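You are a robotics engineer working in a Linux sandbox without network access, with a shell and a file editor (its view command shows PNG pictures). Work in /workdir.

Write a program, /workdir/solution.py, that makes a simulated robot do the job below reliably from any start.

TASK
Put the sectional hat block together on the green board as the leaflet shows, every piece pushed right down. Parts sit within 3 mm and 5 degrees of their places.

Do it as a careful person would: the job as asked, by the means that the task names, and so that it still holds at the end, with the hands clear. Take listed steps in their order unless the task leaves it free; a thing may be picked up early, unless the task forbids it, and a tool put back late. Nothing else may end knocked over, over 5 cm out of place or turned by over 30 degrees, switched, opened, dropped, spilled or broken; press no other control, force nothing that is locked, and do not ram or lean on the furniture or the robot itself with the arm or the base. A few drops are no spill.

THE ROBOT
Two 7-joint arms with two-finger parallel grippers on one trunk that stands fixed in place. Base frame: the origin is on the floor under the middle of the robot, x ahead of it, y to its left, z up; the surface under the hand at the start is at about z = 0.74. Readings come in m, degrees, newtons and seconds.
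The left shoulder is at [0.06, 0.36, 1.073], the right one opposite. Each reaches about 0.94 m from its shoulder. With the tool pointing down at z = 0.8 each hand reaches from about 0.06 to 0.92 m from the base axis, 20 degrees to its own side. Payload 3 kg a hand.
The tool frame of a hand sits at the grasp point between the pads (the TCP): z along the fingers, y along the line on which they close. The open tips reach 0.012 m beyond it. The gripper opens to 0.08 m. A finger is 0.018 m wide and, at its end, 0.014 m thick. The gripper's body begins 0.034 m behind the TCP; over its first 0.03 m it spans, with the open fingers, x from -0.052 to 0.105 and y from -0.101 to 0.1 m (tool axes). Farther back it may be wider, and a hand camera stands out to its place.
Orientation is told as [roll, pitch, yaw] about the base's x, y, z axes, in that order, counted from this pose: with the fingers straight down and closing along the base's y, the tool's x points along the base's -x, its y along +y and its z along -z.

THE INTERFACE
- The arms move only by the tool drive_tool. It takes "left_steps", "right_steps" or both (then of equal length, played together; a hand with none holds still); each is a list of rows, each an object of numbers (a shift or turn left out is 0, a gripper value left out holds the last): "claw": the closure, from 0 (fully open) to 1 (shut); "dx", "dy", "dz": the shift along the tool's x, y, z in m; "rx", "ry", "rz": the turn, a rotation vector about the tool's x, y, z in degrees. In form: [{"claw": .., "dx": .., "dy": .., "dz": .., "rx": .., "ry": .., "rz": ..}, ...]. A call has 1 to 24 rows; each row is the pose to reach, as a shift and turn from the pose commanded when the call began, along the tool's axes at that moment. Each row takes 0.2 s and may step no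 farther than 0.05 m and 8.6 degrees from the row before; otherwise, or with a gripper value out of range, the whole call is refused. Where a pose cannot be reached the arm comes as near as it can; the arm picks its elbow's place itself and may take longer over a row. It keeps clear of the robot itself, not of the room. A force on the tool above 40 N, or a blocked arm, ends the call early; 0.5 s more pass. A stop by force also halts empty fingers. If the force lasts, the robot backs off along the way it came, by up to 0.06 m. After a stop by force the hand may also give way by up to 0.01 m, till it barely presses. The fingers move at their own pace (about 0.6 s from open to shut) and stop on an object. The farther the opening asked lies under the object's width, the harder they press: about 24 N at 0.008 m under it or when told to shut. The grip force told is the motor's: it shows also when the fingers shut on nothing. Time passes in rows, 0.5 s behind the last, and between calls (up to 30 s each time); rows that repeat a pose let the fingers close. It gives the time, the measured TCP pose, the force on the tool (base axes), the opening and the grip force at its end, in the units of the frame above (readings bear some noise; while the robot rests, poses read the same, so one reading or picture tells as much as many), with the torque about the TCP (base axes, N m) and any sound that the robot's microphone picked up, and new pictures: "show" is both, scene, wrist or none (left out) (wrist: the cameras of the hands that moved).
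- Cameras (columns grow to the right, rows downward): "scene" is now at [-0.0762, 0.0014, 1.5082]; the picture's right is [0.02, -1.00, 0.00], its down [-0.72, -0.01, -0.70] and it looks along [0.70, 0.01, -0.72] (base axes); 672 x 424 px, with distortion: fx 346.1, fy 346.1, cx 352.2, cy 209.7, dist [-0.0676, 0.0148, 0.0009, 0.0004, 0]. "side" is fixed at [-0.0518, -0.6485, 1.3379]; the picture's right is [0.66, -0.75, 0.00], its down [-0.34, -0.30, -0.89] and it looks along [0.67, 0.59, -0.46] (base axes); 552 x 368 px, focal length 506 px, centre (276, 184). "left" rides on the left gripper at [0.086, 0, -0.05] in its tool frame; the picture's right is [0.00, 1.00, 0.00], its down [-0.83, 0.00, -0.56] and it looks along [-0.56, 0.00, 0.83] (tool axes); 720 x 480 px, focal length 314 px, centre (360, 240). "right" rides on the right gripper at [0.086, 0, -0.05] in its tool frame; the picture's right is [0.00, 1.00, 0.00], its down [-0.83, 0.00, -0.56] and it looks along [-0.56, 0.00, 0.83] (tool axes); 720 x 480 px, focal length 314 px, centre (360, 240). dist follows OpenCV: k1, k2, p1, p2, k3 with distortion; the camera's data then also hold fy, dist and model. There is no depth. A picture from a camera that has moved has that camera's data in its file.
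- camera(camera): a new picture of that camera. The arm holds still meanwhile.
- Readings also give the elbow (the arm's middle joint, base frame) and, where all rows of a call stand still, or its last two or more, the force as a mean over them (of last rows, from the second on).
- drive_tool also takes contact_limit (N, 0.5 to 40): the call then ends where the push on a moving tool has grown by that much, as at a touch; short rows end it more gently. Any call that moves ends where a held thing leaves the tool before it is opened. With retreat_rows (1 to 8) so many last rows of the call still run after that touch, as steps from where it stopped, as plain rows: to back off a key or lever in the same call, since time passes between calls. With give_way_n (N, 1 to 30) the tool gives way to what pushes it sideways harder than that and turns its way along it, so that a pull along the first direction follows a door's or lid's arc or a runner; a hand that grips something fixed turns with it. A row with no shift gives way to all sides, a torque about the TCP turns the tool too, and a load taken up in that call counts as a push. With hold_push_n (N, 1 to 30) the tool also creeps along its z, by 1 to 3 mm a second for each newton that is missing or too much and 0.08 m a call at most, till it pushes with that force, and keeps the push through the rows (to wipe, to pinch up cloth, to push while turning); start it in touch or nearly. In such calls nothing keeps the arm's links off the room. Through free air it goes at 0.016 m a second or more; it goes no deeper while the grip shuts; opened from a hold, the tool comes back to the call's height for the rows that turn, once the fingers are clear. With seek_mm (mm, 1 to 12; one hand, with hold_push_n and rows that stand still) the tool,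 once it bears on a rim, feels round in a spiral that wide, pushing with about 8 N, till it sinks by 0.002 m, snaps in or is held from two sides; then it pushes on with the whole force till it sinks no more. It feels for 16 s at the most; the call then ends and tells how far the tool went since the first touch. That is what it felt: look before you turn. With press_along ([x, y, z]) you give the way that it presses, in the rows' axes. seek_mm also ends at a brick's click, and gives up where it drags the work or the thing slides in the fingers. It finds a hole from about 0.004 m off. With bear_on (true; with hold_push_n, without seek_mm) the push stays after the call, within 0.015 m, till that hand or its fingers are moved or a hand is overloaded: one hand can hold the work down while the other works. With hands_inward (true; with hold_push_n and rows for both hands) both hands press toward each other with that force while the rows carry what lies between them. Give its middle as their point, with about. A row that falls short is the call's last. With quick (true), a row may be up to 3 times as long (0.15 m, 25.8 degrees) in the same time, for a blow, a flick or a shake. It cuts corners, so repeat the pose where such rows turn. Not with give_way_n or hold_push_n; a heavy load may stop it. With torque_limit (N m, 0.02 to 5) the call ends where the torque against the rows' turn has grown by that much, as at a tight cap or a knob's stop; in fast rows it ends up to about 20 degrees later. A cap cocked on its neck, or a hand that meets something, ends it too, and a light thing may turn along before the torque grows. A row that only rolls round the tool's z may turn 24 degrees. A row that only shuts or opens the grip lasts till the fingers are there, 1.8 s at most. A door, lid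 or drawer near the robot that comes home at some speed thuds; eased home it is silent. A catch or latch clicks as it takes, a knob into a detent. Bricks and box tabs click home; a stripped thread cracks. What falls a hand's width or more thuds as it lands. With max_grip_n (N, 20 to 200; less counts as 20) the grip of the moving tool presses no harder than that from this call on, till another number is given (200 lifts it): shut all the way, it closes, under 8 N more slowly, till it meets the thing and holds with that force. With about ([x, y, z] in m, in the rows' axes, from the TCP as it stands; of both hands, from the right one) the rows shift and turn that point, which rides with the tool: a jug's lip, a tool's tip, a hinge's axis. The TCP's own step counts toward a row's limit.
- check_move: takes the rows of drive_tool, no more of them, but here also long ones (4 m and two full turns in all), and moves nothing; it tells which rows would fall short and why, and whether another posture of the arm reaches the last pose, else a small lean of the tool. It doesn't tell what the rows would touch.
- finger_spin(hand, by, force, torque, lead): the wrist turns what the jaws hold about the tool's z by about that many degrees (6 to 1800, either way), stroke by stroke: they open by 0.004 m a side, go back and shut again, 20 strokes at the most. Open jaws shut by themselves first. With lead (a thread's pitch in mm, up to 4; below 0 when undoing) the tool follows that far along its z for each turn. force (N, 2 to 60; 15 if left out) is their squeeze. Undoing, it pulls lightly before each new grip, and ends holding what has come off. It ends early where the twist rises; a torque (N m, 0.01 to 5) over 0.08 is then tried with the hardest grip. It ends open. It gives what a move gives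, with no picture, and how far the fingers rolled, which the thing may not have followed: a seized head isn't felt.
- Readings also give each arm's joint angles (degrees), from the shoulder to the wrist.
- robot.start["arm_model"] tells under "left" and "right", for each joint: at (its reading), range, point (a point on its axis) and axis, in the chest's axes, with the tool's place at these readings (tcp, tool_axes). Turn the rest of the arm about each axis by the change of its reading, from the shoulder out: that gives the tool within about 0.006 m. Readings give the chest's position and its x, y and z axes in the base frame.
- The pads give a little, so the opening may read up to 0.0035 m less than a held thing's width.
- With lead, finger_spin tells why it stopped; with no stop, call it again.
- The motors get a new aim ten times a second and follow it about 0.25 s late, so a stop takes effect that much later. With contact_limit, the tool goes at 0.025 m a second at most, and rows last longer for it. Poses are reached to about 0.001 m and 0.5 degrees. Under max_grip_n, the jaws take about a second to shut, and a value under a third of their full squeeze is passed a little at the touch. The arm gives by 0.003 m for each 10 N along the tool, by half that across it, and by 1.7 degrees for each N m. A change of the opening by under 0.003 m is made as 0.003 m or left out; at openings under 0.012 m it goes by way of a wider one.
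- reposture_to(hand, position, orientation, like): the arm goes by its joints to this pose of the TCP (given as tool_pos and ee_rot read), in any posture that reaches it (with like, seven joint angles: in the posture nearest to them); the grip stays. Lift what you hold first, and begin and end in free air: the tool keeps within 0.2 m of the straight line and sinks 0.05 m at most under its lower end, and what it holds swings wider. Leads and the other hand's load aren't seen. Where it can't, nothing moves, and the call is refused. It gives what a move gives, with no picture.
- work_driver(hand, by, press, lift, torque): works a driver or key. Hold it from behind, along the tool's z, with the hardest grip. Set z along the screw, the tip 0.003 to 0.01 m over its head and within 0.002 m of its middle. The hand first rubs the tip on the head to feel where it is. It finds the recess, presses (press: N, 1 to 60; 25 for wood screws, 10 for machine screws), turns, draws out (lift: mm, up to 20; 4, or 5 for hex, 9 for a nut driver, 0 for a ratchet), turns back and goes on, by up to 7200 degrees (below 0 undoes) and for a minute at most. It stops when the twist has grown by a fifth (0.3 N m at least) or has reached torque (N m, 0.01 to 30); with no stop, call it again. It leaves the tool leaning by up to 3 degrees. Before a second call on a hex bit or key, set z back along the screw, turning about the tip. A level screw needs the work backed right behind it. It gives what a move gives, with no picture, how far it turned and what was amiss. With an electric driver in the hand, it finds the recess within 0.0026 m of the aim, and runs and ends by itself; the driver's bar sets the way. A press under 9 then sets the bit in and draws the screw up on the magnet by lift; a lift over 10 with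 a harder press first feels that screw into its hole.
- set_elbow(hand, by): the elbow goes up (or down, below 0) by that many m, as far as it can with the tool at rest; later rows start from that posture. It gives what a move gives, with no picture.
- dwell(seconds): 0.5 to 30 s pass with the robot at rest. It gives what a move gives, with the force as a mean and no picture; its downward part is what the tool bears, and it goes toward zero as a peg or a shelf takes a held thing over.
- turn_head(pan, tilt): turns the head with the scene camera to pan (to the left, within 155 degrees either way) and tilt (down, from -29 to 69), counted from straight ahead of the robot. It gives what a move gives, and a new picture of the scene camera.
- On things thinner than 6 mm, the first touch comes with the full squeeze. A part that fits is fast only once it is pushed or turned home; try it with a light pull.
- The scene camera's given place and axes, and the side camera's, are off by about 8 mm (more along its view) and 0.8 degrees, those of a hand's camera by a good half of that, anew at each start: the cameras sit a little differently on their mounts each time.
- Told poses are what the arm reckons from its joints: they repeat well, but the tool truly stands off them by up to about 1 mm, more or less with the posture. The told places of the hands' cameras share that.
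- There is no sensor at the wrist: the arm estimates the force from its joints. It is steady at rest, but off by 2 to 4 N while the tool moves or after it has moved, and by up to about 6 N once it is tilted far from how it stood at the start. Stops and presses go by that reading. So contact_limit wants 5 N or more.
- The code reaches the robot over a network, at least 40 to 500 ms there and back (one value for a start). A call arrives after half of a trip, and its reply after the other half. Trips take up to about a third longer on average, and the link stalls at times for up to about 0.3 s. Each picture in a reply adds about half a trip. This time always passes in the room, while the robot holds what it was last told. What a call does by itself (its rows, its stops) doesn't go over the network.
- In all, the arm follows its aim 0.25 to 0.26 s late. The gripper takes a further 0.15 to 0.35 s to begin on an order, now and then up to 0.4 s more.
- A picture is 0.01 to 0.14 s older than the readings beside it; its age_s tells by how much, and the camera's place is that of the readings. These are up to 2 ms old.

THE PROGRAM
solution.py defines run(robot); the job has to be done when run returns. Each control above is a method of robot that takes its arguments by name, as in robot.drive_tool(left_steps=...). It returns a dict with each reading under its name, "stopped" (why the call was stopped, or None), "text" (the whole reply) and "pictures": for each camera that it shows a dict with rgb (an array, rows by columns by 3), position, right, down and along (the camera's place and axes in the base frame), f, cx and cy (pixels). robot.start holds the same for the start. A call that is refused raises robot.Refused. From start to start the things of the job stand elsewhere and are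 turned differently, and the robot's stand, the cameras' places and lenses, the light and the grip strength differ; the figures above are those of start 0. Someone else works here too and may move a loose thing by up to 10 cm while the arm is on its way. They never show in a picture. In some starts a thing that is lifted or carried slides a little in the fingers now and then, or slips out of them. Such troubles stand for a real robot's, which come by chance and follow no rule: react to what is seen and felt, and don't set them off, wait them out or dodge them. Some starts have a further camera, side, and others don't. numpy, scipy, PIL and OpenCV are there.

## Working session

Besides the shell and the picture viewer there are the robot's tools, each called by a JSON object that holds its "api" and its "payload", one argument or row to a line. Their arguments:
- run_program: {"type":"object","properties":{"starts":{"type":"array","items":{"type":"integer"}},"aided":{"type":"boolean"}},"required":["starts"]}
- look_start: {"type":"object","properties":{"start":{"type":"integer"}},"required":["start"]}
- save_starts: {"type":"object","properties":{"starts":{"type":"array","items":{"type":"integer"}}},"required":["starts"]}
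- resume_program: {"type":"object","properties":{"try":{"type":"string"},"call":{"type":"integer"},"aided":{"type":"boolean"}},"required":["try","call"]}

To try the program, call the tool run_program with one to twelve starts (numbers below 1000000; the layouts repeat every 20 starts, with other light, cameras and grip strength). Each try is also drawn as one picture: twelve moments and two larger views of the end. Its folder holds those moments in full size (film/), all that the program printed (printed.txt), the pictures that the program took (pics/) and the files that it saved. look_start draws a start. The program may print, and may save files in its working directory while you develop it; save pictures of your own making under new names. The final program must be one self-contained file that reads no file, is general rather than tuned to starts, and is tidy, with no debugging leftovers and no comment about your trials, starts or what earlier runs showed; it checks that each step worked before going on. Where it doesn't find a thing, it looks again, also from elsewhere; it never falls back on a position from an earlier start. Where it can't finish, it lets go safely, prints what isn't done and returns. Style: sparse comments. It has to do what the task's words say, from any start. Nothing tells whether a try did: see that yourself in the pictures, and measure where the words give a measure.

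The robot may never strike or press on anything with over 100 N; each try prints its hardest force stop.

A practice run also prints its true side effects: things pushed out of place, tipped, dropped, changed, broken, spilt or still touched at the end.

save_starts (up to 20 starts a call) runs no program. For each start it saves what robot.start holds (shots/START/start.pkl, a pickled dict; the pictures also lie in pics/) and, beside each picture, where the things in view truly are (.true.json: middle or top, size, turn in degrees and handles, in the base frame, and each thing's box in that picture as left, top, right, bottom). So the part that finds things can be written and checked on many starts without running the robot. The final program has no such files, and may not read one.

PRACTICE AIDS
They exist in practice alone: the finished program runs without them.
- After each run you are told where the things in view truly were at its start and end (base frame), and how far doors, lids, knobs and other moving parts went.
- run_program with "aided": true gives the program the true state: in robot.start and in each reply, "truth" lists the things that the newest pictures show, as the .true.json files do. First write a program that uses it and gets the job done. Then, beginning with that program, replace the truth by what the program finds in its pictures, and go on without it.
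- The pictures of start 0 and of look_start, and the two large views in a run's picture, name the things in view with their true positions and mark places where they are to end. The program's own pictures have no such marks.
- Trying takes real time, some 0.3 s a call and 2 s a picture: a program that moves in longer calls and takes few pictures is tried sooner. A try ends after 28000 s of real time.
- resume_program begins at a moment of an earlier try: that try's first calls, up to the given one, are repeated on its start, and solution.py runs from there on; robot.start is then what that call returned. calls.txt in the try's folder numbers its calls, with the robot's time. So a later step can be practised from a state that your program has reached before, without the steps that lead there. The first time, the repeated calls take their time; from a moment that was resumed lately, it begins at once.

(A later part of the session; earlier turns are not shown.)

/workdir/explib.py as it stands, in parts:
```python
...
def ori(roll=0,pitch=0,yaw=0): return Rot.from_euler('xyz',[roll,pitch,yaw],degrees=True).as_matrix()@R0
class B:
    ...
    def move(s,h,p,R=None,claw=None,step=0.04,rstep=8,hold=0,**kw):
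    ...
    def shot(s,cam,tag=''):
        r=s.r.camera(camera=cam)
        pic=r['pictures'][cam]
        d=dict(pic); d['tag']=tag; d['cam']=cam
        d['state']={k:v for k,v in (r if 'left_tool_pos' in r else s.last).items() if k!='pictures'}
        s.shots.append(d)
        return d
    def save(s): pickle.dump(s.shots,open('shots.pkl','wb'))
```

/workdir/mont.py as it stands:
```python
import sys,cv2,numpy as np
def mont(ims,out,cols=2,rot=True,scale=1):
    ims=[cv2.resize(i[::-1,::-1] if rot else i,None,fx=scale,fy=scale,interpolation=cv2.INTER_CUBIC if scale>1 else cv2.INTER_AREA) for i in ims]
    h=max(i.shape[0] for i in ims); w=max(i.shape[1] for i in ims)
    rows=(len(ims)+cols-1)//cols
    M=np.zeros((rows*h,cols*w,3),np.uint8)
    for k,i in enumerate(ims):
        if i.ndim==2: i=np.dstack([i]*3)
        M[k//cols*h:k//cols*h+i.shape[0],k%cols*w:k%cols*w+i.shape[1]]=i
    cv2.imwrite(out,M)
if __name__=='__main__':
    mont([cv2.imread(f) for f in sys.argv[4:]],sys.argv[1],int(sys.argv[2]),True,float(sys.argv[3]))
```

View /workdir/tmp/a.png

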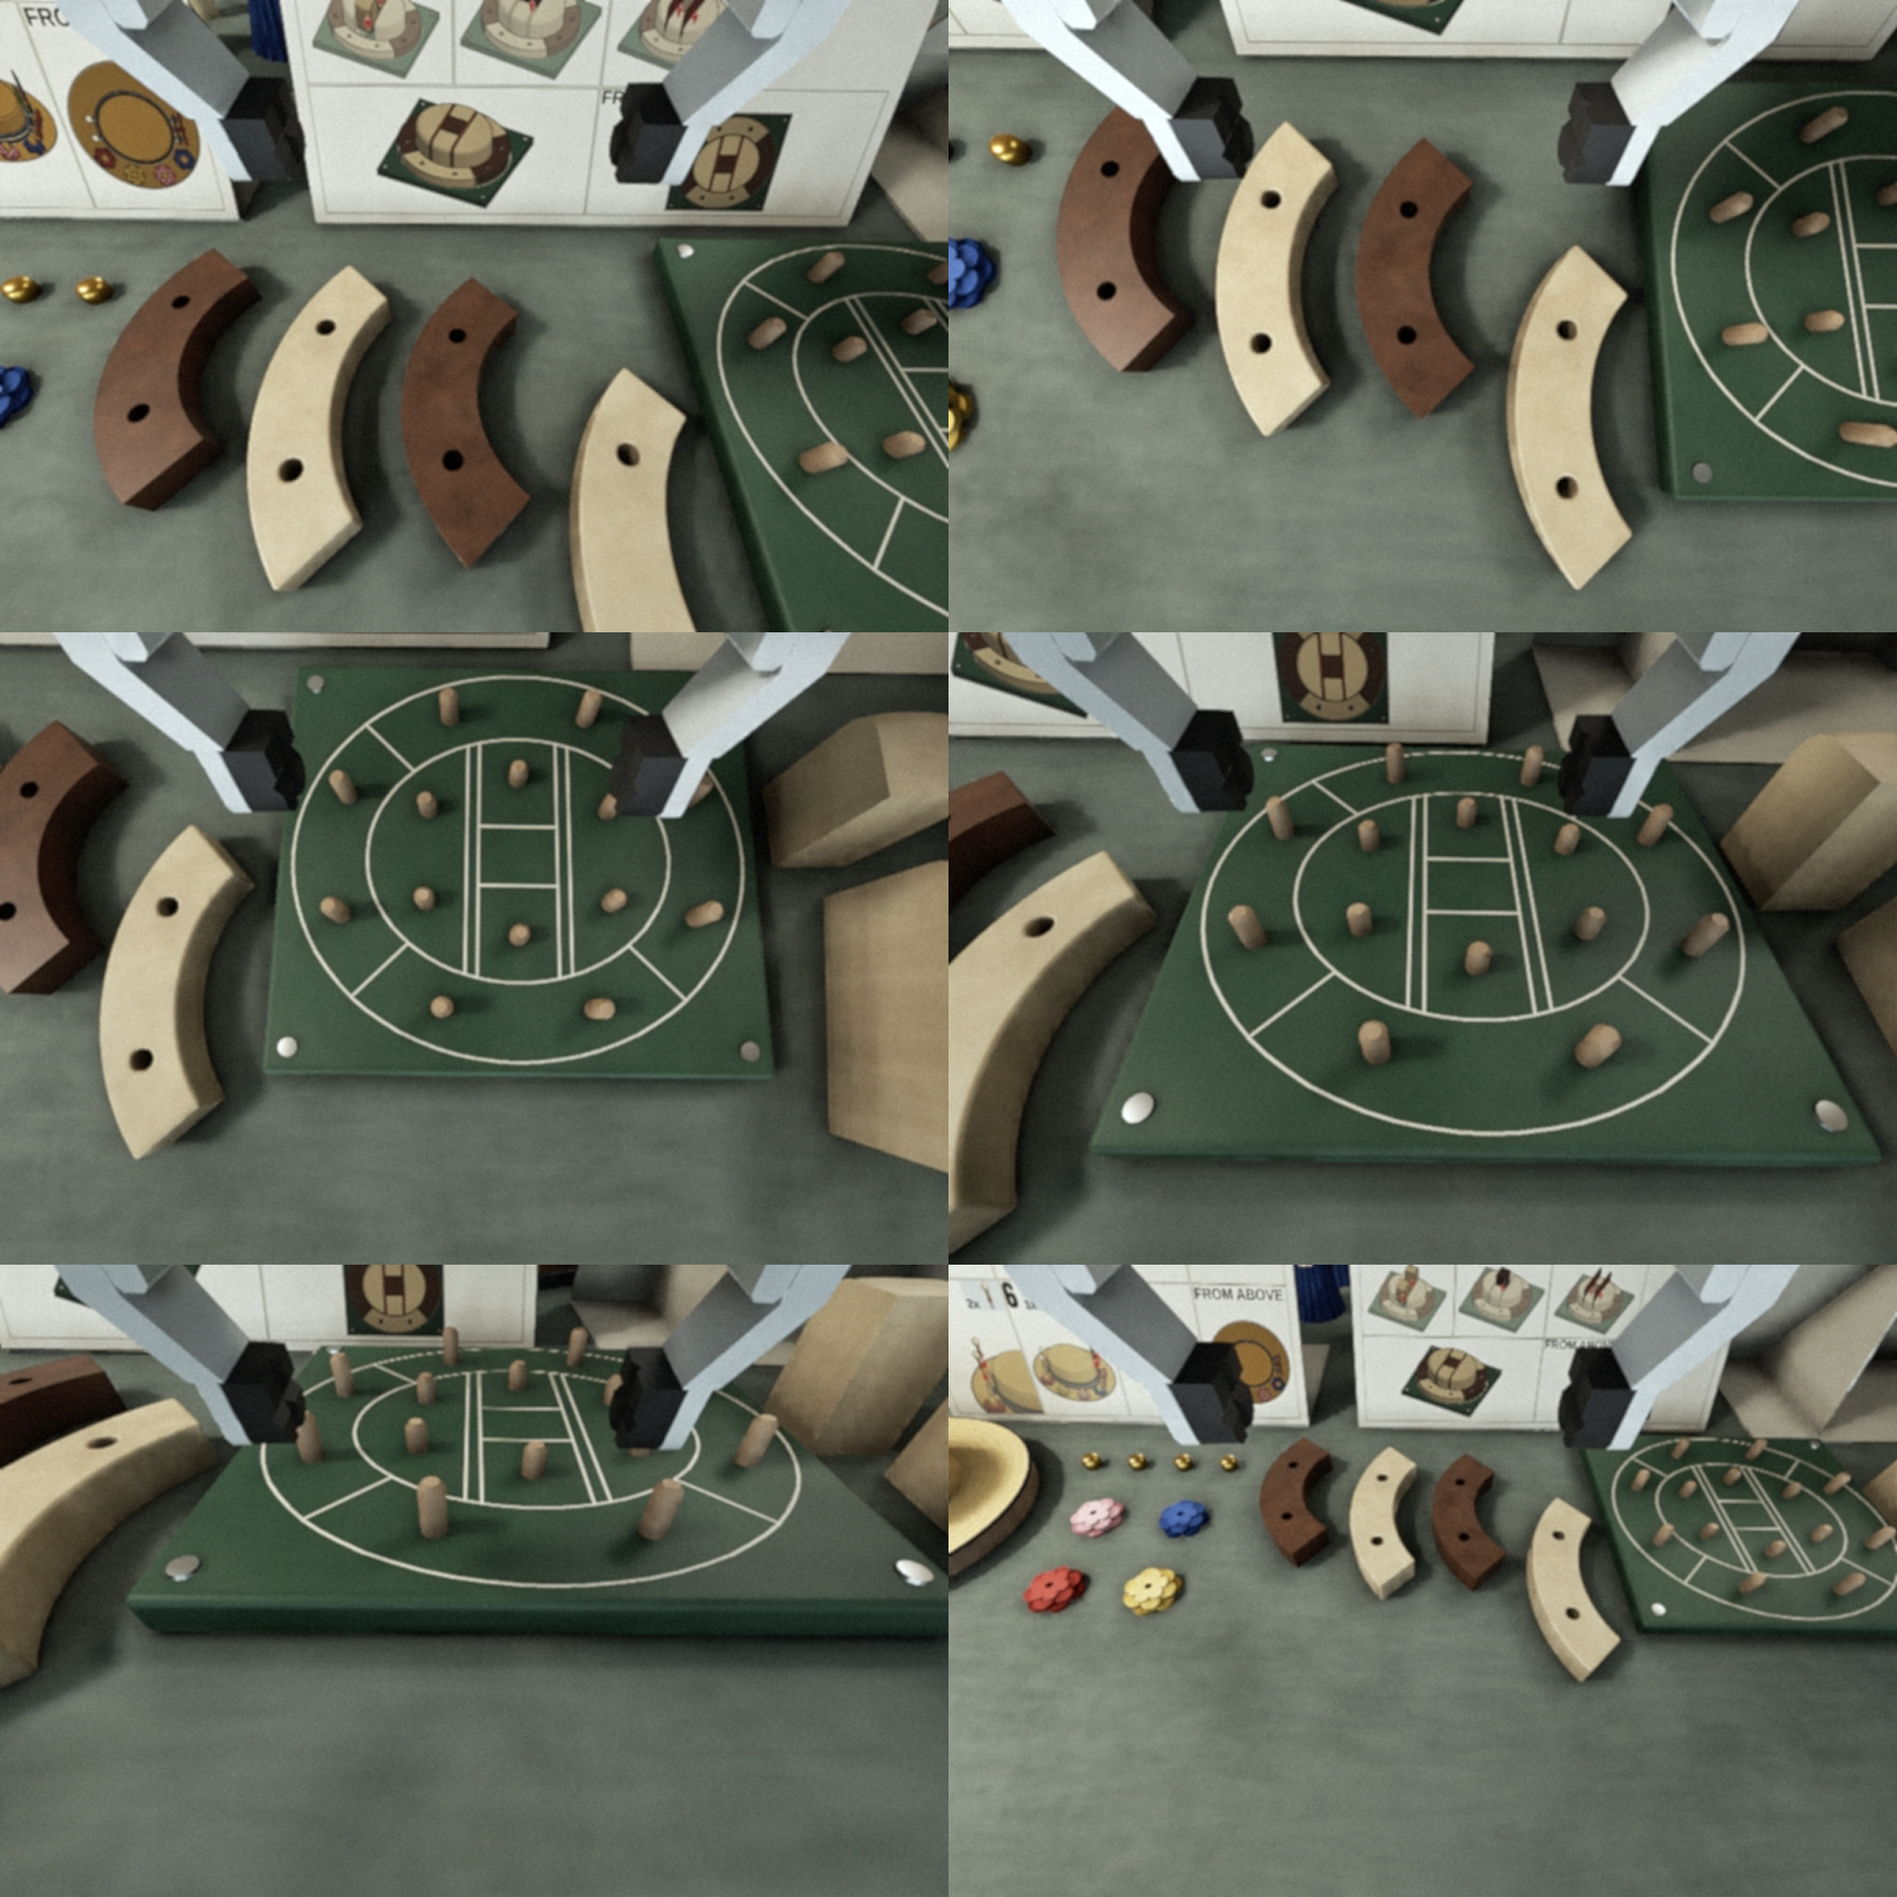

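View /workdir/tmp/b.png

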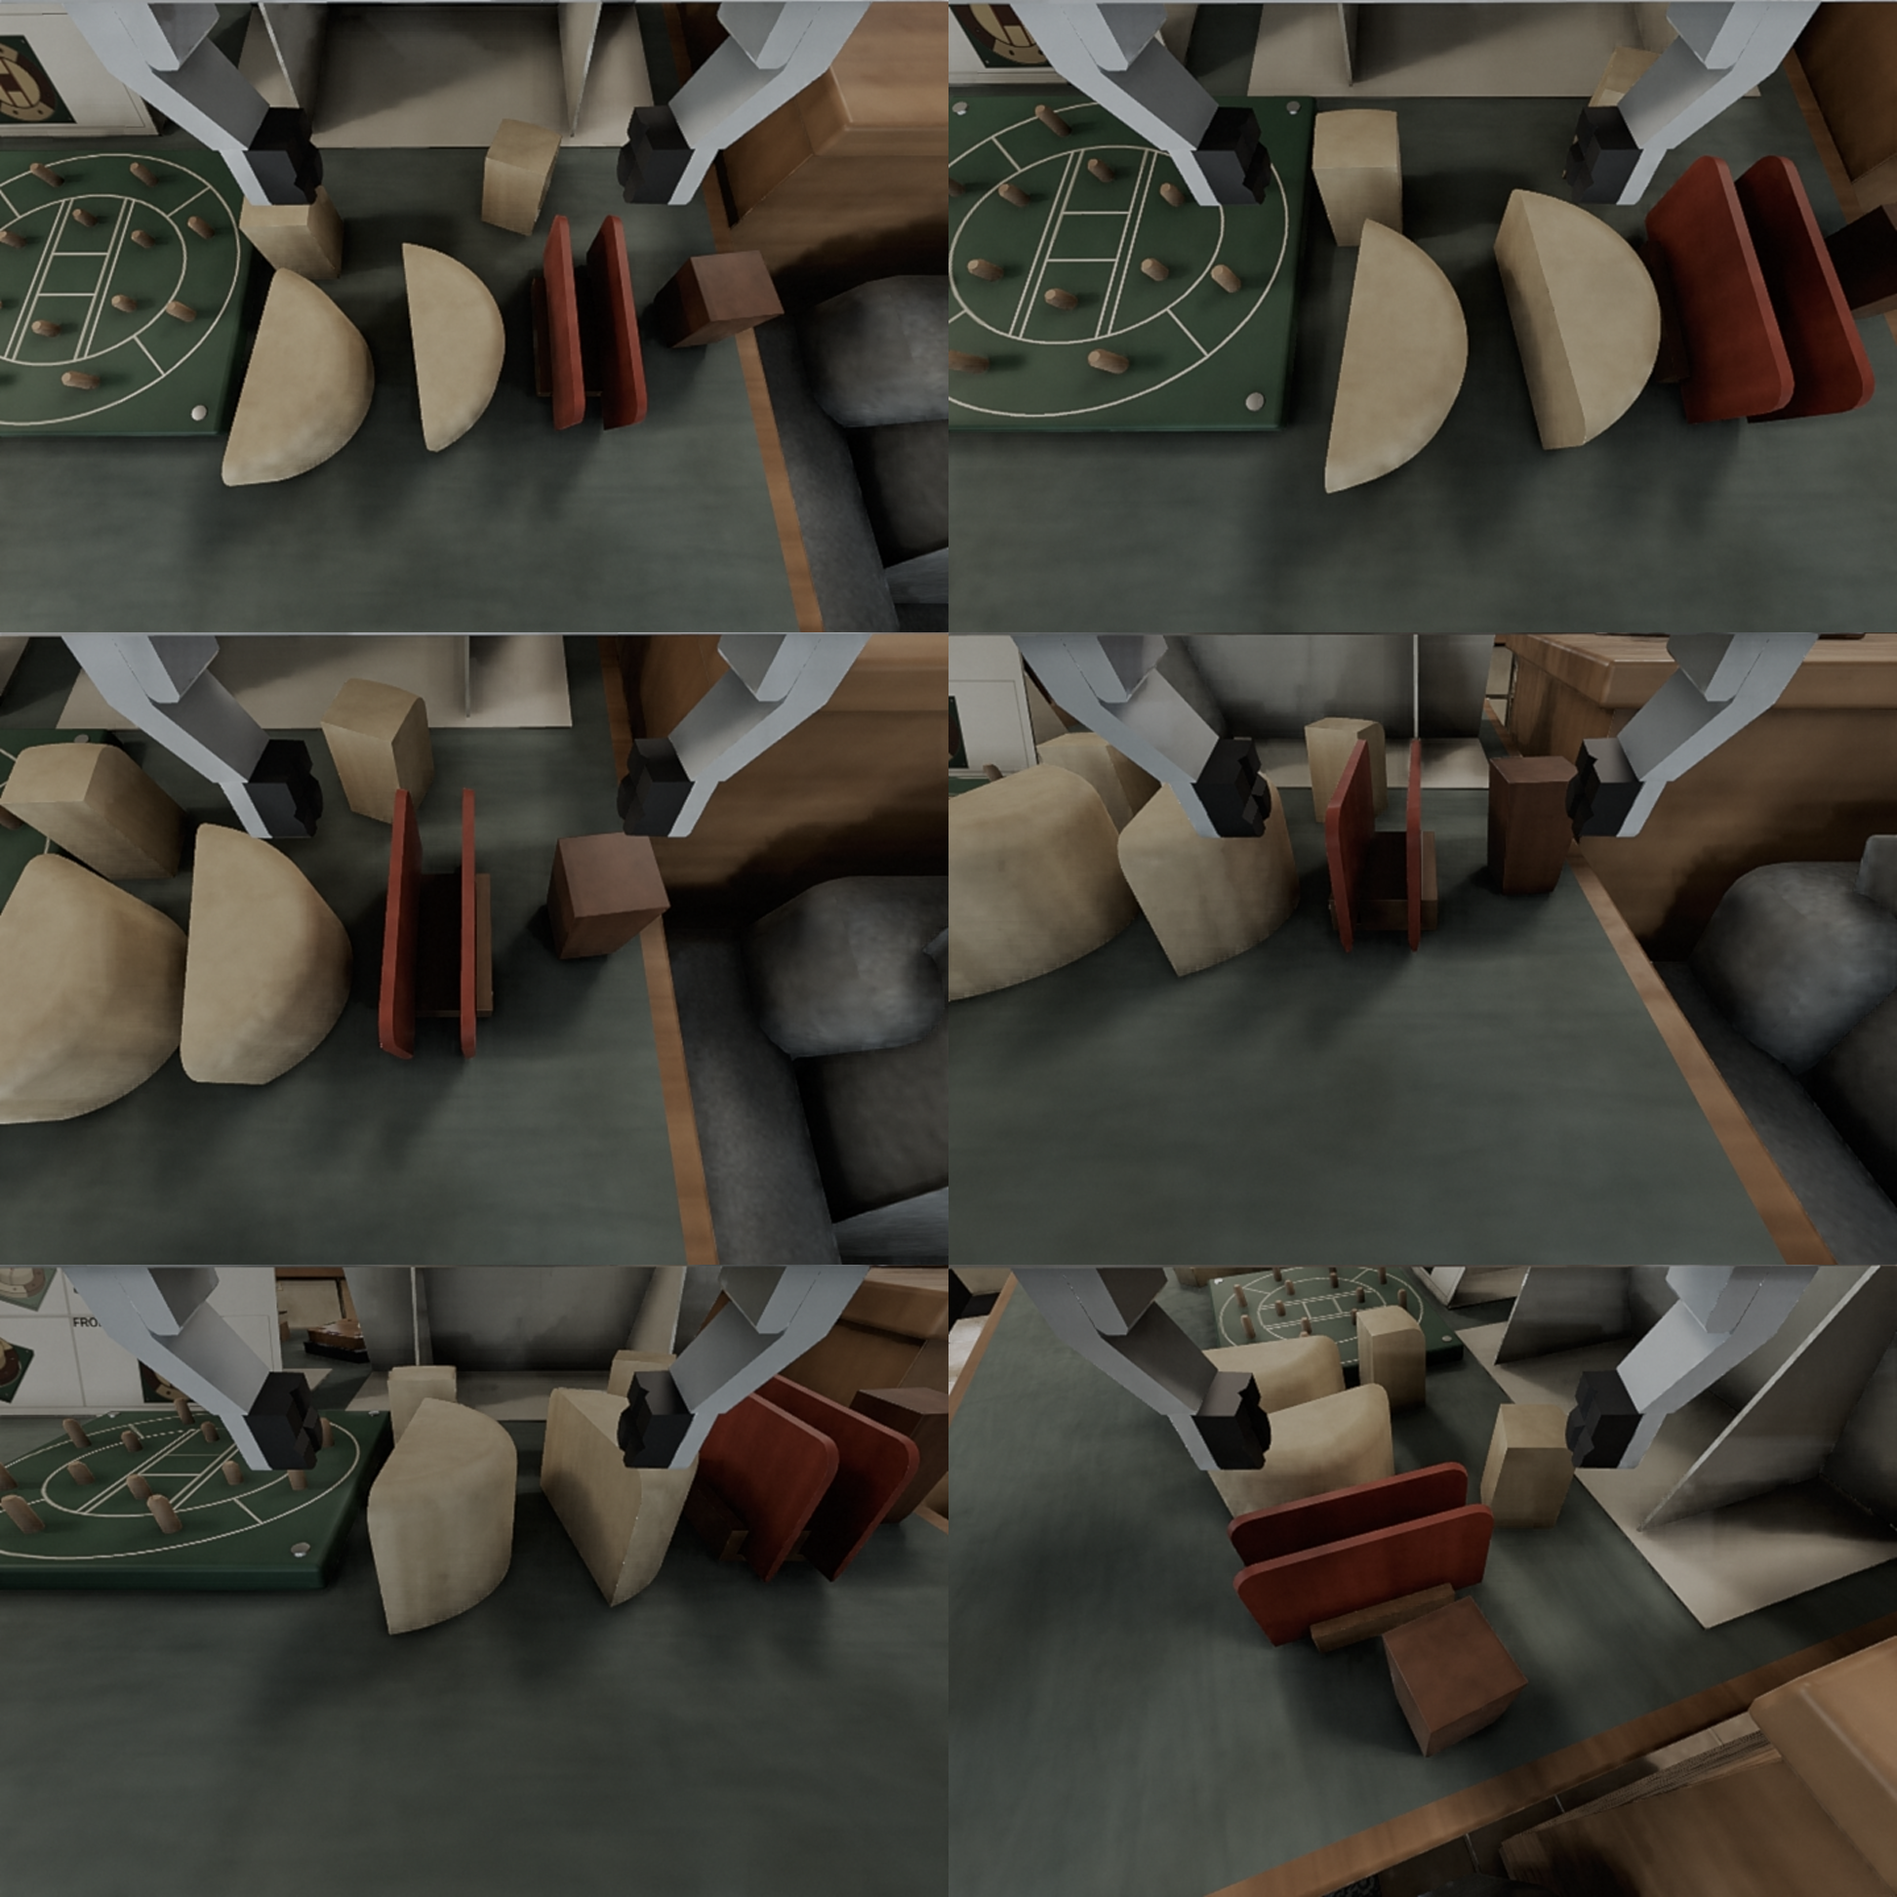

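View /workdir/runs/002_start0/film.png

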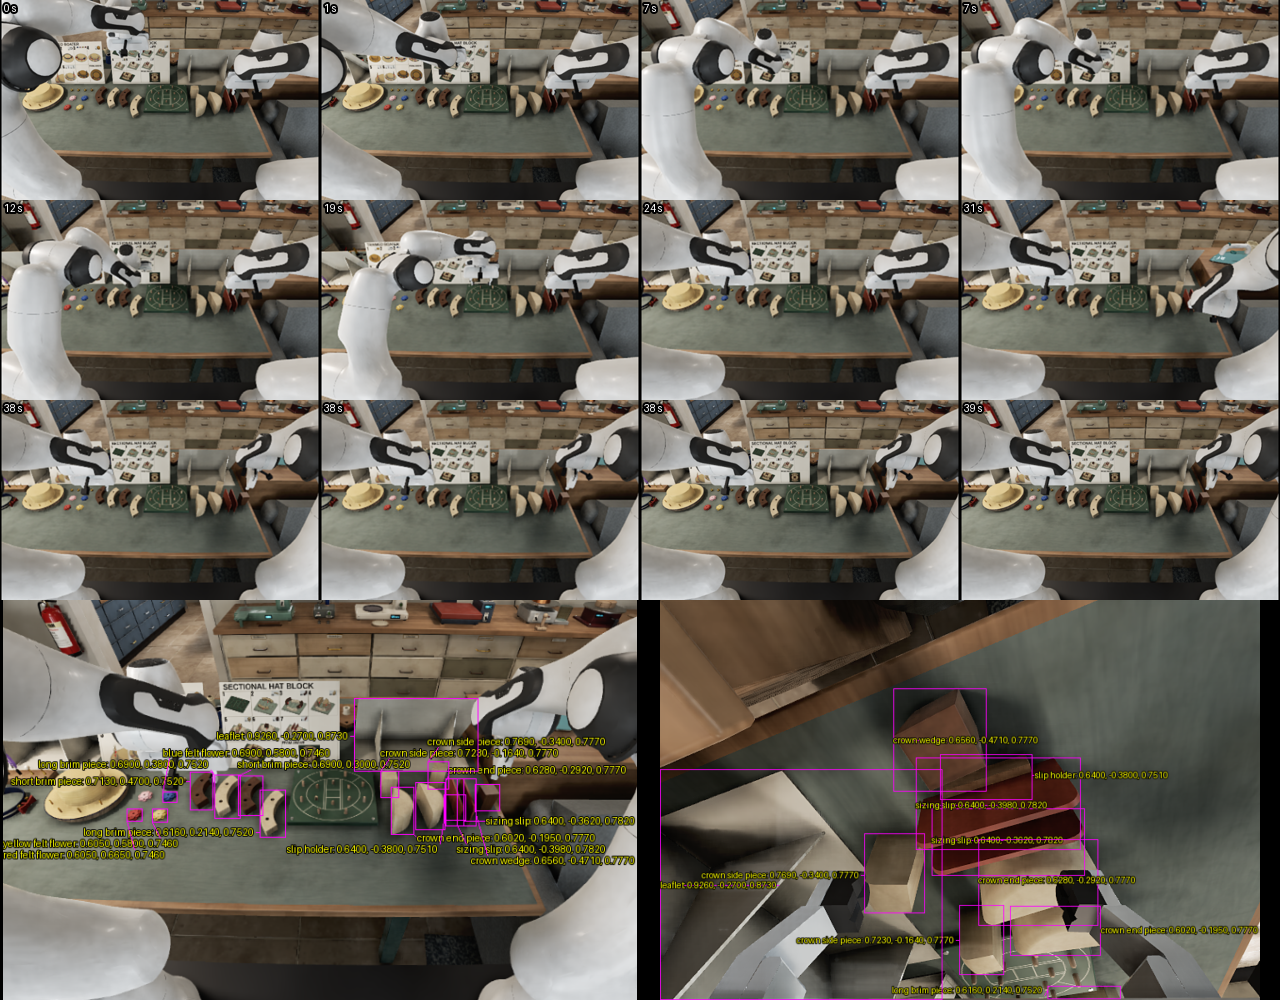

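```bash
cd /workdir
cat > rect.py <<'EOF'
import pickle,numpy as np,cv2
S=pickle.load(open('runs/002_start0/shots.pkl','rb'))
def proj(p,X):
    d=X-p['position']; z=d@p['along']
    return np.stack([d@p['right']/z*p['f']+p['cx'],d@p['down']/z*p['f']+p['cy']],-1)
for i,s in enumerate(S): print(i,s['cam'],s['position'],[k for k in s if k not in('rgb','state')] if i==0 else '')
g=np.arange(-0.17,0.17,0.0004)
X=np.stack(np.meshgrid(0.69-g,-g,[0.756],indexing='ij'),-1)[:,:,0]
out=[]
for i in (10,11):
    uv=proj(S[i],X).astype(np.float32)
    im=cv2.remap(S[i]['rgb'],uv[...,0],uv[...,1],cv2.INTER_CUBIC)[...,::-1].copy()
    for k in range(-16,17,2):
        c=int(round((k*0.01+0.17)/0.0004))
        cv2.line(im,(c,0),(c,12),(0,255,255)); cv2.line(im,(0,c),(12,c),(0,255,255))
    out.append(im)
cv2.imwrite('tmp/a.png',np.hstack(out))
EOF
python3 rect.py
```

```text
0 left [0.5224 0.21   1.0765] ['position', 'right', 'down', 'along', 'f', 'cx', 'cy', 'age_s', 'tag', 'cam']
1 left [0.6404 0.2113 0.9718] 
2 left [0.7216 0.3091 0.9603] 
3 left [0.7207 0.2096 0.961 ] 
4 left [0.7207 0.1126 0.9602] 
5 left [0.7006 0.1086 0.8912] 
6 left [0.7009 0.2101 0.8906] 
7 left [0.7006 0.3115 0.8901] 
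8 left [0.6043 0.2991 0.9691] 
9 left [0.6337 0.3005 0.9818] 
10 left [0.6045 0.0493 0.981 ] 
11 left [0.5539 0.0499 0.91  ] 
12 left [0.4866 0.0512 0.853 ] 
13 left [0.4142 0.3492 1.0502] 
14 right [ 0.5501 -0.3002  1.0504] 
15 right [ 0.5483 -0.1996  0.9898] 
16 right [ 0.5506 -0.4001  0.9901] 
17 right [ 0.4042 -0.4007  0.885 ] 
18 right [ 0.4016 -0.2007  0.8854] 
19 right [ 0.6199 -0.5319  0.97  ] 
20 scene [-7.6200e-02  1.3000e-03  1.5082e+00] 
21 side [-0.0518 -0.6485  1.3379] 
```

View /workdir/tmp/a.png

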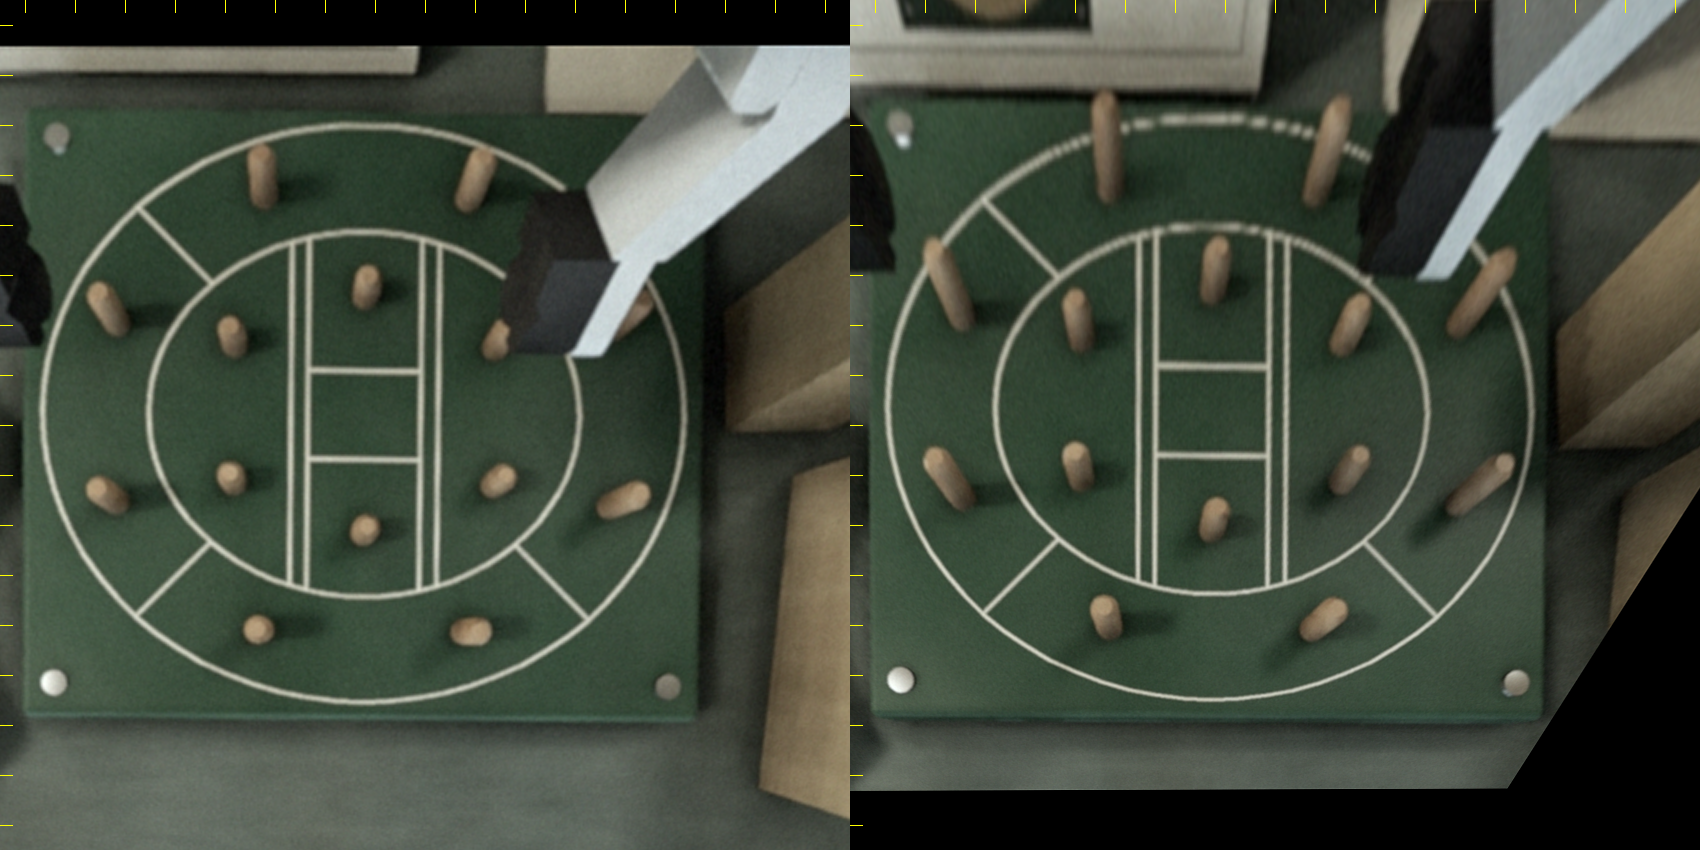

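```bash
cd /workdir; cat >> explib.py <<'EOF'
def aim(target,dist,yaw,pitch):
    "TCP pose so that the camera looks at target from dist (aim a little above the picture middle, clear of fingers)"
    R=ori(0,pitch,yaw)
    d=R@np.array([-np.sin(np.radians(22)),0,np.cos(np.radians(22))])
    c=np.array(target)-d*dist
    return c-R@np.array([0.086,0,-0.05]),R
EOF
cat explib.py > solution.py; cat >> solution.py <<'EOF'
def run(robot):
    b=B(robot)
    C=[0.69,0.025,0.756]
    b.move('right',[0.4,-0.45,1.05],ori())
    for yaw,pitch,dist in [(0,0,0.3),(0,20,0.22),(0,-15,0.22),(45,0,0.22),(80,10,0.24),(0,10,0.33),(-45,0,0.22),(-90,10,0.22),(-90,-15,0.25),(-135,15,0.26),(-90,15,0.33),(0,10,0.2)]:
        p,R=aim(C,dist,yaw,pitch)
        b.move('left',p,R,hold=1); b.shot('left','board')
    b.move('left',[0.6,0.2,0.95],ori())
    for T in ([0.616,0.214,0.764],[0.69,0.3,0.764],[0.69,0.38,0.764]):
        for yaw,pitch,dist in [(0,20,0.18),(-80,0,0.18)]:
            p,R=aim(T,dist,yaw,pitch)
            b.move('left',p,R,hold=1); b.shot('left','brim')
    b.move('left',[0.45,0.35,1.05],ori())
    for yaw,pitch,dist in [(0,0,0.3),(0,20,0.24),(0,-15,0.26),(-45,0,0.24),(-80,10,0.26),(0,10,0.33),(45,0,0.25),(90,10,0.25),(90,-15,0.28),(135,15,0.28),(90,15,0.33),(0,10,0.22)]:
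        p,R=aim(C,dist,yaw,pitch)
        b.move('right',p,R,hold=1); b.shot('right','board')
    b.move('right',[0.6,-0.1,0.95],ori())
    for T in ([0.602,-0.195,0.79],[0.628,-0.292,0.79],[0.723,-0.164,0.79],[0.769,-0.34,0.79],[0.64,-0.38,0.79],[0.656,-0.471,0.79]):
        for yaw,pitch,dist in [(0,15,0.19),(60,-10,0.21),(-60,-10,0.21)]:
            p,R=aim(T,dist,yaw,pitch)
            b.move('right',p,R,hold=1); b.shot('right','crown')
    b.move('right',[0.45,-0.3,1.0],ori())
    b.move('right',[0.45,-0.12,1.0],ori(0,-68,90))
    b.move('left',[0.45,0.2,0.9],ori(0,0,-90)); b.shot('right','hand')
    b.move('left',[0.45,0.2,0.9],ori(0,0,-90),claw=1,hold=4); b.shot('right','hand');b.shot('left','closed')
    b.move('left',[0.45,0.2,0.9],ori(0,0,0),claw=0.5,hold=4); b.shot('right','hand');b.shot('left','half')
    b.save()
EOF
```

```text
(no output)
```

{"api": "run_program", "payload": {
  "starts": [0],
  "aided": true
}}

```text
start 0: the program ran to its end; ended at 148 s after 110 calls; force stops 0; side effects: none; picture: runs/003_start0/film.png
truly, at the start (base frame, m): long brim piece middle [0.616, 0.214, 0.752], turned -2.0 degrees; short brim piece middle [0.69, 0.3, 0.752], turned 90.0 degrees; crown end piece middle [0.602, -0.195, 0.777], turned -95.0 degrees; crown side piece middle [0.723, -0.164, 0.777], turned -88.0 degrees; sizing slip middle [0.64, -0.362, 0.782], turned -90.0 degrees; long brim piece middle [0.69, 0.38, 0.752], turned 0.0 degrees; short brim piece middle [0.713, 0.47, 0.752], turned 95.0 degrees; crown end piece middle [0.628, -0.292, 0.777], turned -81.0 degrees; crown side piece middle [0.769, -0.34, 0.777], turned -111.0 degrees; sizing slip middle [0.64, -0.398, 0.782], turned -90.0 degrees; crown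 wedge middle [0.656, -0.471, 0.777], turned 7.0 degrees; slip holder middle [0.64, -0.38, 0.751], turned -90.0 degrees; leaflet middle [0.938, 0.209, 0.873], turned -89.0 degrees
truly, at the end (base frame, m): long brim piece middle [0.616, 0.214, 0.752], turned -2.0 degrees; short brim piece middle [0.69, 0.3, 0.752], turned 90.0 degrees; crown end piece middle [0.602, -0.195, 0.777], turned -95.0 degrees; crown side piece middle [0.723, -0.164, 0.777], turned -88.0 degrees; sizing slip middle [0.64, -0.362, 0.782], turned -90.0 degrees; long brim piece middle [0.69, 0.38, 0.752], turned 0.0 degrees; short brim piece middle [0.713, 0.47, 0.752], turned 95.0 degrees; crown end piece middle [0.628, -0.292, 0.777], turned -81.0 degrees; crown side piece middle [0.769, -0.34, 0.777], turned -111.0 degrees; sizing slip middle [0.64, -0.398, 0.782], turned -90.0 degrees; crown wedge middle [0.656, -0.471, 0.777], turned 7.0 degrees; slip holder middle [0.64, -0.38, 0.751], turned -90.0 degrees; yellow felt flower middle [0.605, 0.58, 0.746], turned -67.0 degrees
.4
right -> [ 0.593  -0.2105  0.9338] err [0.1 0.  0.2] [-0.1  -0.17 -0.13] F [0.5, 0.6, -0.2] open 0.08 None t 83.1
right -> [ 0.593  -0.1795  0.9338] err [0.3 0.3 0.1] [-0.01  0.22 -0.03] F [-0.6, -0.6, 0.7] open 0.08 None t 86.9
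right -> [ 0.675 -0.292  0.908] err [-0.7  0.3 -0.3] [ 0.  -0.   0.3] F [-0.4, 1.7, 0.8] open 0.08 None t 89.7
right -> [ 0.619  -0.3075  0.9338] err [1.1 0.3 0.4] [-0.35  0.2  -0.  ] F [0.1, 2.3, 0.7] open 0.08 None t 92.3
right -> [ 0.619  -0.2765  0.9338] err [-0.3  0.2  0. ] [0.09 0.05 0.  ] F [0.6, 0.2, 1.3] open 0.08 None t 96.4
right -> [ 0.77  -0.164  0.908] err [ 0.1 -0.6  1. ] [ 0.1  -0.   -0.13] F [0.9, -0.1, -0.5] open 0.08 None t 99.1
right -> [ 0.714  -0.1795  0.9338] err [ 0.2 -0.1  0. ] [ 0.12 -0.19 -0.02] F [0.8, 1.6, 1.1] open 0.08 None t 101.7
right -> [ 0.714  -0.1485  0.9338] err [-0.2 -0.3 -0.3] [ 0.1  -0.17 -0.07] F [0.1, -0.5, 0.9] open 0.08 None t 105.6
right -> [ 0.816 -0.34   0.908] err [-2.8  8.3  2.3] [-0.23 -1.5  -2.35] F [-0.9, -1.3, 5.7] open 0.08 None t 108.1
right -> [ 0.76   -0.3555  0.9338] err [-2.3  0.7 -0.6] [-0.47  0.39  0.02] F [0.4, 1.3, 1.2] open 0.08 None t 110.9
right -> [ 0.76   -0.3245  0.9338] err [ 0.2  0.5 -0.1] [-0.15  0.26  0.05] F [0.6, -1.4, 0.6] open 0.08 None t 115.0
right -> [ 0.687 -0.38   0.908] err [ 0.4 -0.7  0.2] [0.19 0.   0.15] F [-0.3, 0.4, 1.3] open 0.08 None t 117.6
right -> [ 0.631  -0.3955  0.9338] err [-0.7  0.2  0. ] [ 0.03 -0.36 -0.15] F [2.0, 1.4, -0.4] open 0.08 None t 120.3
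right -> [ 0.631  -0.3645  0.9338] err [ 0.4  0.1 -0.6] [ 0.09  0.05 -0.2 ] F [2.0, -0.3, 1.4] open 0.08 None t 124.2
right -> [ 0.703 -0.471  0.908] err [ 0.3 -0.6 -0.1] [ 0.1   0.1  -0.03] F [0.4, 0.9, 0.3] open 0.08 None t 126.8
right -> [ 0.647  -0.4865  0.9338] err [0.3 0.4 0.5] [-0.32 -0.16  0.25] F [1.3, 0.5, -1.1] open 0.08 None t 129.5
right -> [ 0.647  -0.4555  0.9338] err [ 0.2  0.3 -0.3] [ 0.17  0.1  -0.2 ] F [1.1, -0.2, 0.1] open 0.08 None t 133.5
right -> [ 0.45 -0.3   1.  ] err [-0.6 -0.4  0.9] [0.1 0.1 0.1] F [0.7, -0.7, 1.8] open 0.08 None t 135.9
right -> [ 0.45 -0.12  1.  ] err [ 0.  -0.2 -0.3] [ 0.   -0.22  0.04] F [-0.1, -0.1, -0.1] open 0.08 None t 139.5
left -> [0.45 0.2  0.9 ] err [-0.7 -1.   0.7] [ 0.  -0.1 -0. ] F [0.0, 0.5, 2.3] open 0.08 None t 142.4
left -> [0.45 0.2  0.9 ] err [ 0.6  0.9 -0.2] [-0.1  0.4  0.2] F [-0.6, -0.6, 0.4] open 0.0 None t 144.1
left -> [0.45 0.2  0.9 ] err [ 0.2 -0.1 -0.1] [-0.1 -0.1 -0.1] F [-0.7, -0.3, 1.2] open 0.04 None t 148.0
```

```bash
cd /workdir; awk '{print}' runs/003_start0/printed.txt | cut -c1-130 | head -34; python3 -c "
import pickle,cv2,numpy as np
from mont import mont
S=pickle.load(open('runs/003_start0/shots.pkl','rb'))
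mont([s['rgb'][...,::-1] for s in S if s['tag'] in('hand','closed','half')],'tmp/a.png',3,True,0.9)
"
```

```text
right -> [ 0.4  -0.45  1.05] err [-0.5 -0.1  0.3] [ 0.2 -0.1  0. ] F [1.5, 1.0, 1.0] open 0.08 None t 1.4
left -> [0.6636 0.025  0.9842] err [-0.8 -0.5 -0.3] [0. 0. 0.] F [-1.5, -0.6, 2.2] open 0.08 None t 3.4
left -> [0.746  0.025  0.8995] err [-15.2   0.1  16.6] [ 0.09 -3.9  -0.13] F [-0.4, -0.7, 2.5] open 0.08 None t 5.1
left -> [0.6536 0.025  0.9057] err [-0.2  0.2 -0.2] [-0.19 -0.    0.25] F [0.0, -0.1, 0.8] open 0.08 None t 7.2
left -> [0.6925 0.0275 0.91  ] err [ 0.1 -0.2  0. ] [ 0.   0.  -0.1] F [-0.3, -1.0, 2.0] open 0.08 None t 9.2
left -> [0.6945 0.0507 0.9266] err [0.5 0.7 0. ] [0.02 0.1  0.18] F [0.1, -0.9, 1.4] open 0.08 None t 11.1
left -> [0.6974 0.025  1.0146] err [-0.5 -0.4 -0.3] [-0.1   0.2   0.02] F [0.0, -0.9, 1.6] open 0.08 None t 14.2
left -> [0.6925 0.0225 0.91  ] err [0.4 0.2 0.3] [ 0.35 -0.21 -0.1 ] F [-1.0, -1.7, 1.6] open 0.08 None t 16.3
left -> [ 0.69   -0.0053  0.907 ] err [-0.4 -0.5  0.1] [ 0.1 -0.  -0.3] F [-1.2, 1.7, 0.7] open 0.08 None t 18.3
left -> [0.69   0.0794 0.9296] err [ 0.5  0.7 -0.5] [-0.2  -0.29  0.48] F [-0.4, -1.6, 1.3] open 0.08 None t 20.0
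left -> [ 0.6628 -0.0022  0.9435] err [-0.5  0.3  0.3] [-0.07  0.21 -0.27] F [-0.6, 0.8, 0.8] open 0.08 None t 22.2
left -> [ 0.69   -0.0049  1.013 ] err [ 0.  -0.1 -0.1] [-0.2   0.19 -0.25] F [-0.2, 0.4, 0.0] open 0.08 None t 24.3
left -> [0.7244 0.025  0.8875] err [ 0.3  0.5 -0.4] [ 0.3  -0.3   0.15] F [-1.3, -0.5, 1.0] open 0.08 None t 27.6
left -> [0.6  0.2  0.95] err [ 0.6 -1.3  0.2] [ 0.1  0.2 -0.2] F [-1.8, -0.4, 0.9] open 0.08 None t 30.2
left -> [0.6734 0.214  0.8675] err [-1.1  1.1 -0.2] [ 0.  -0.2  0.5] F [0.3, -2.3, 2.0] open 0.08 None t 32.3
left -> [0.6192 0.1957 0.8809] err [ 0.4 -0.1  0.9] [-0.2  -0.03 -0.2 ] F [0.2, -0.2, 0.6] open 0.08 None t 35.4
left -> [0.7474 0.3    0.8675] err [-0.4  0.1 -0.7] [-0.09  0.3   0.03] F [0.6, -1.7, 0.9] open 0.08 None t 38.4
left -> [0.6932 0.2817 0.8809] err [-0.2  0.4  0. ] [ 0.13 -0.18 -0.1 ] F [0.0, -0.1, 2.0] open 0.08 None t 41.5
left -> [0.7474 0.38   0.8675] err [-0.1 -0.3 -0.1] [0.09 0.1  0.07] F [1.0, -1.7, 1.6] open 0.08 None t 44.5
left -> [0.6932 0.3617 0.8809] err [0.5 0.3 0.1] [-0.03  0.2  -0.  ] F [-0.8, -0.8, 0.9] open 0.08 None t 47.6
left -> [0.45 0.35 1.05] err [-0.5  0.6 -1.9] [ 0.  -0.4  0. ] F [-0.6, -1.5, 0.5] open 0.08 None t 50.5
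right -> [0.6636 0.025  0.9842] err [-0.2 -0.3 -0.7] [0. 0. 0.] F [0.4, 0.9, 0.0] open 0.08 None t 54.2
right -> [0.7453 0.025  0.9195] err [-29.9   0.   22.9] [ 0.01 -7.2   0.1 ] F [-0.5, 2.3, -1.1] open 0.08 None t 55.7
right -> [0.6295 0.025  0.9376] err [-0.2 -0.3  0.3] [ 0.  -0.1  0.1] F [-1.0, 1.1, 0.7] open 0.08 None t 57.7
right -> [0.6872 0.0278 0.9285] err [-0.5  0.6 -0.2] [-0.07 -0.07 -0.3 ] F [0.3, 1.3, 1.1] open 0.08 None t 59.7
right -> [0.6938 0.0034 0.9461] err [ 1.1 -0.7 -0. ] [-0.03  0.19 -0.17] F [0.0, 1.5, -0.8] open 0.08 None t 61.6
right -> [0.6974 0.025  1.0146] err [-1.   0.6 -0.1] [ 0.1  -0.2   0.38] F [0.5, -0.1, 0.5] open 0.08 None t 64.6
right -> [0.6846 0.0196 0.9378] err [ 0.3 -0.1  0.2] [-0.28  0.   -0.1 ] F [-0.8, 0.5, 2.1] open 0.08 None t 66.7
right -> [0.69   0.049  0.9364] err [-0.1 -0.3  0.3] [0.5  0.3  0.05] F [-0.6, 1.3, 1.9] open 0.08 None t 68.8
right -> [ 0.69   -0.0475  0.9536] err [-0.1 -0.1  0.1] [-0.3  -0.48 -0.13] F [1.2, 1.2, -0.3] open 0.08 None t 70.6
right -> [0.6645 0.0505 0.9634] err [-0.1 -0.5  0.4] [-0.07  0.21  0.25] F [0.8, -1.5, 0.5] open 0.08 None t 72.9
right -> [0.69   0.0549 1.013 ] err [-0.1  0.3 -0.9] [ 0.4   0.19 -0.15] F [1.1, 1.2, 2.3] open 0.08 None t 74.9
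right -> [0.7203 0.025  0.907 ] err [-25.2  23.6  83.5] [-3.26  2.78 71.08] F [-0.2, 0.6, 2.2] open 0.08 None t 76.2
right -> [ 0.6  -0.1   0.95] err [-0.2 -0.6  0.8] [ 0.   0.4 -0.2] F [-0.4, 0.4, 1.0] open 0.08 None t 79.1
```

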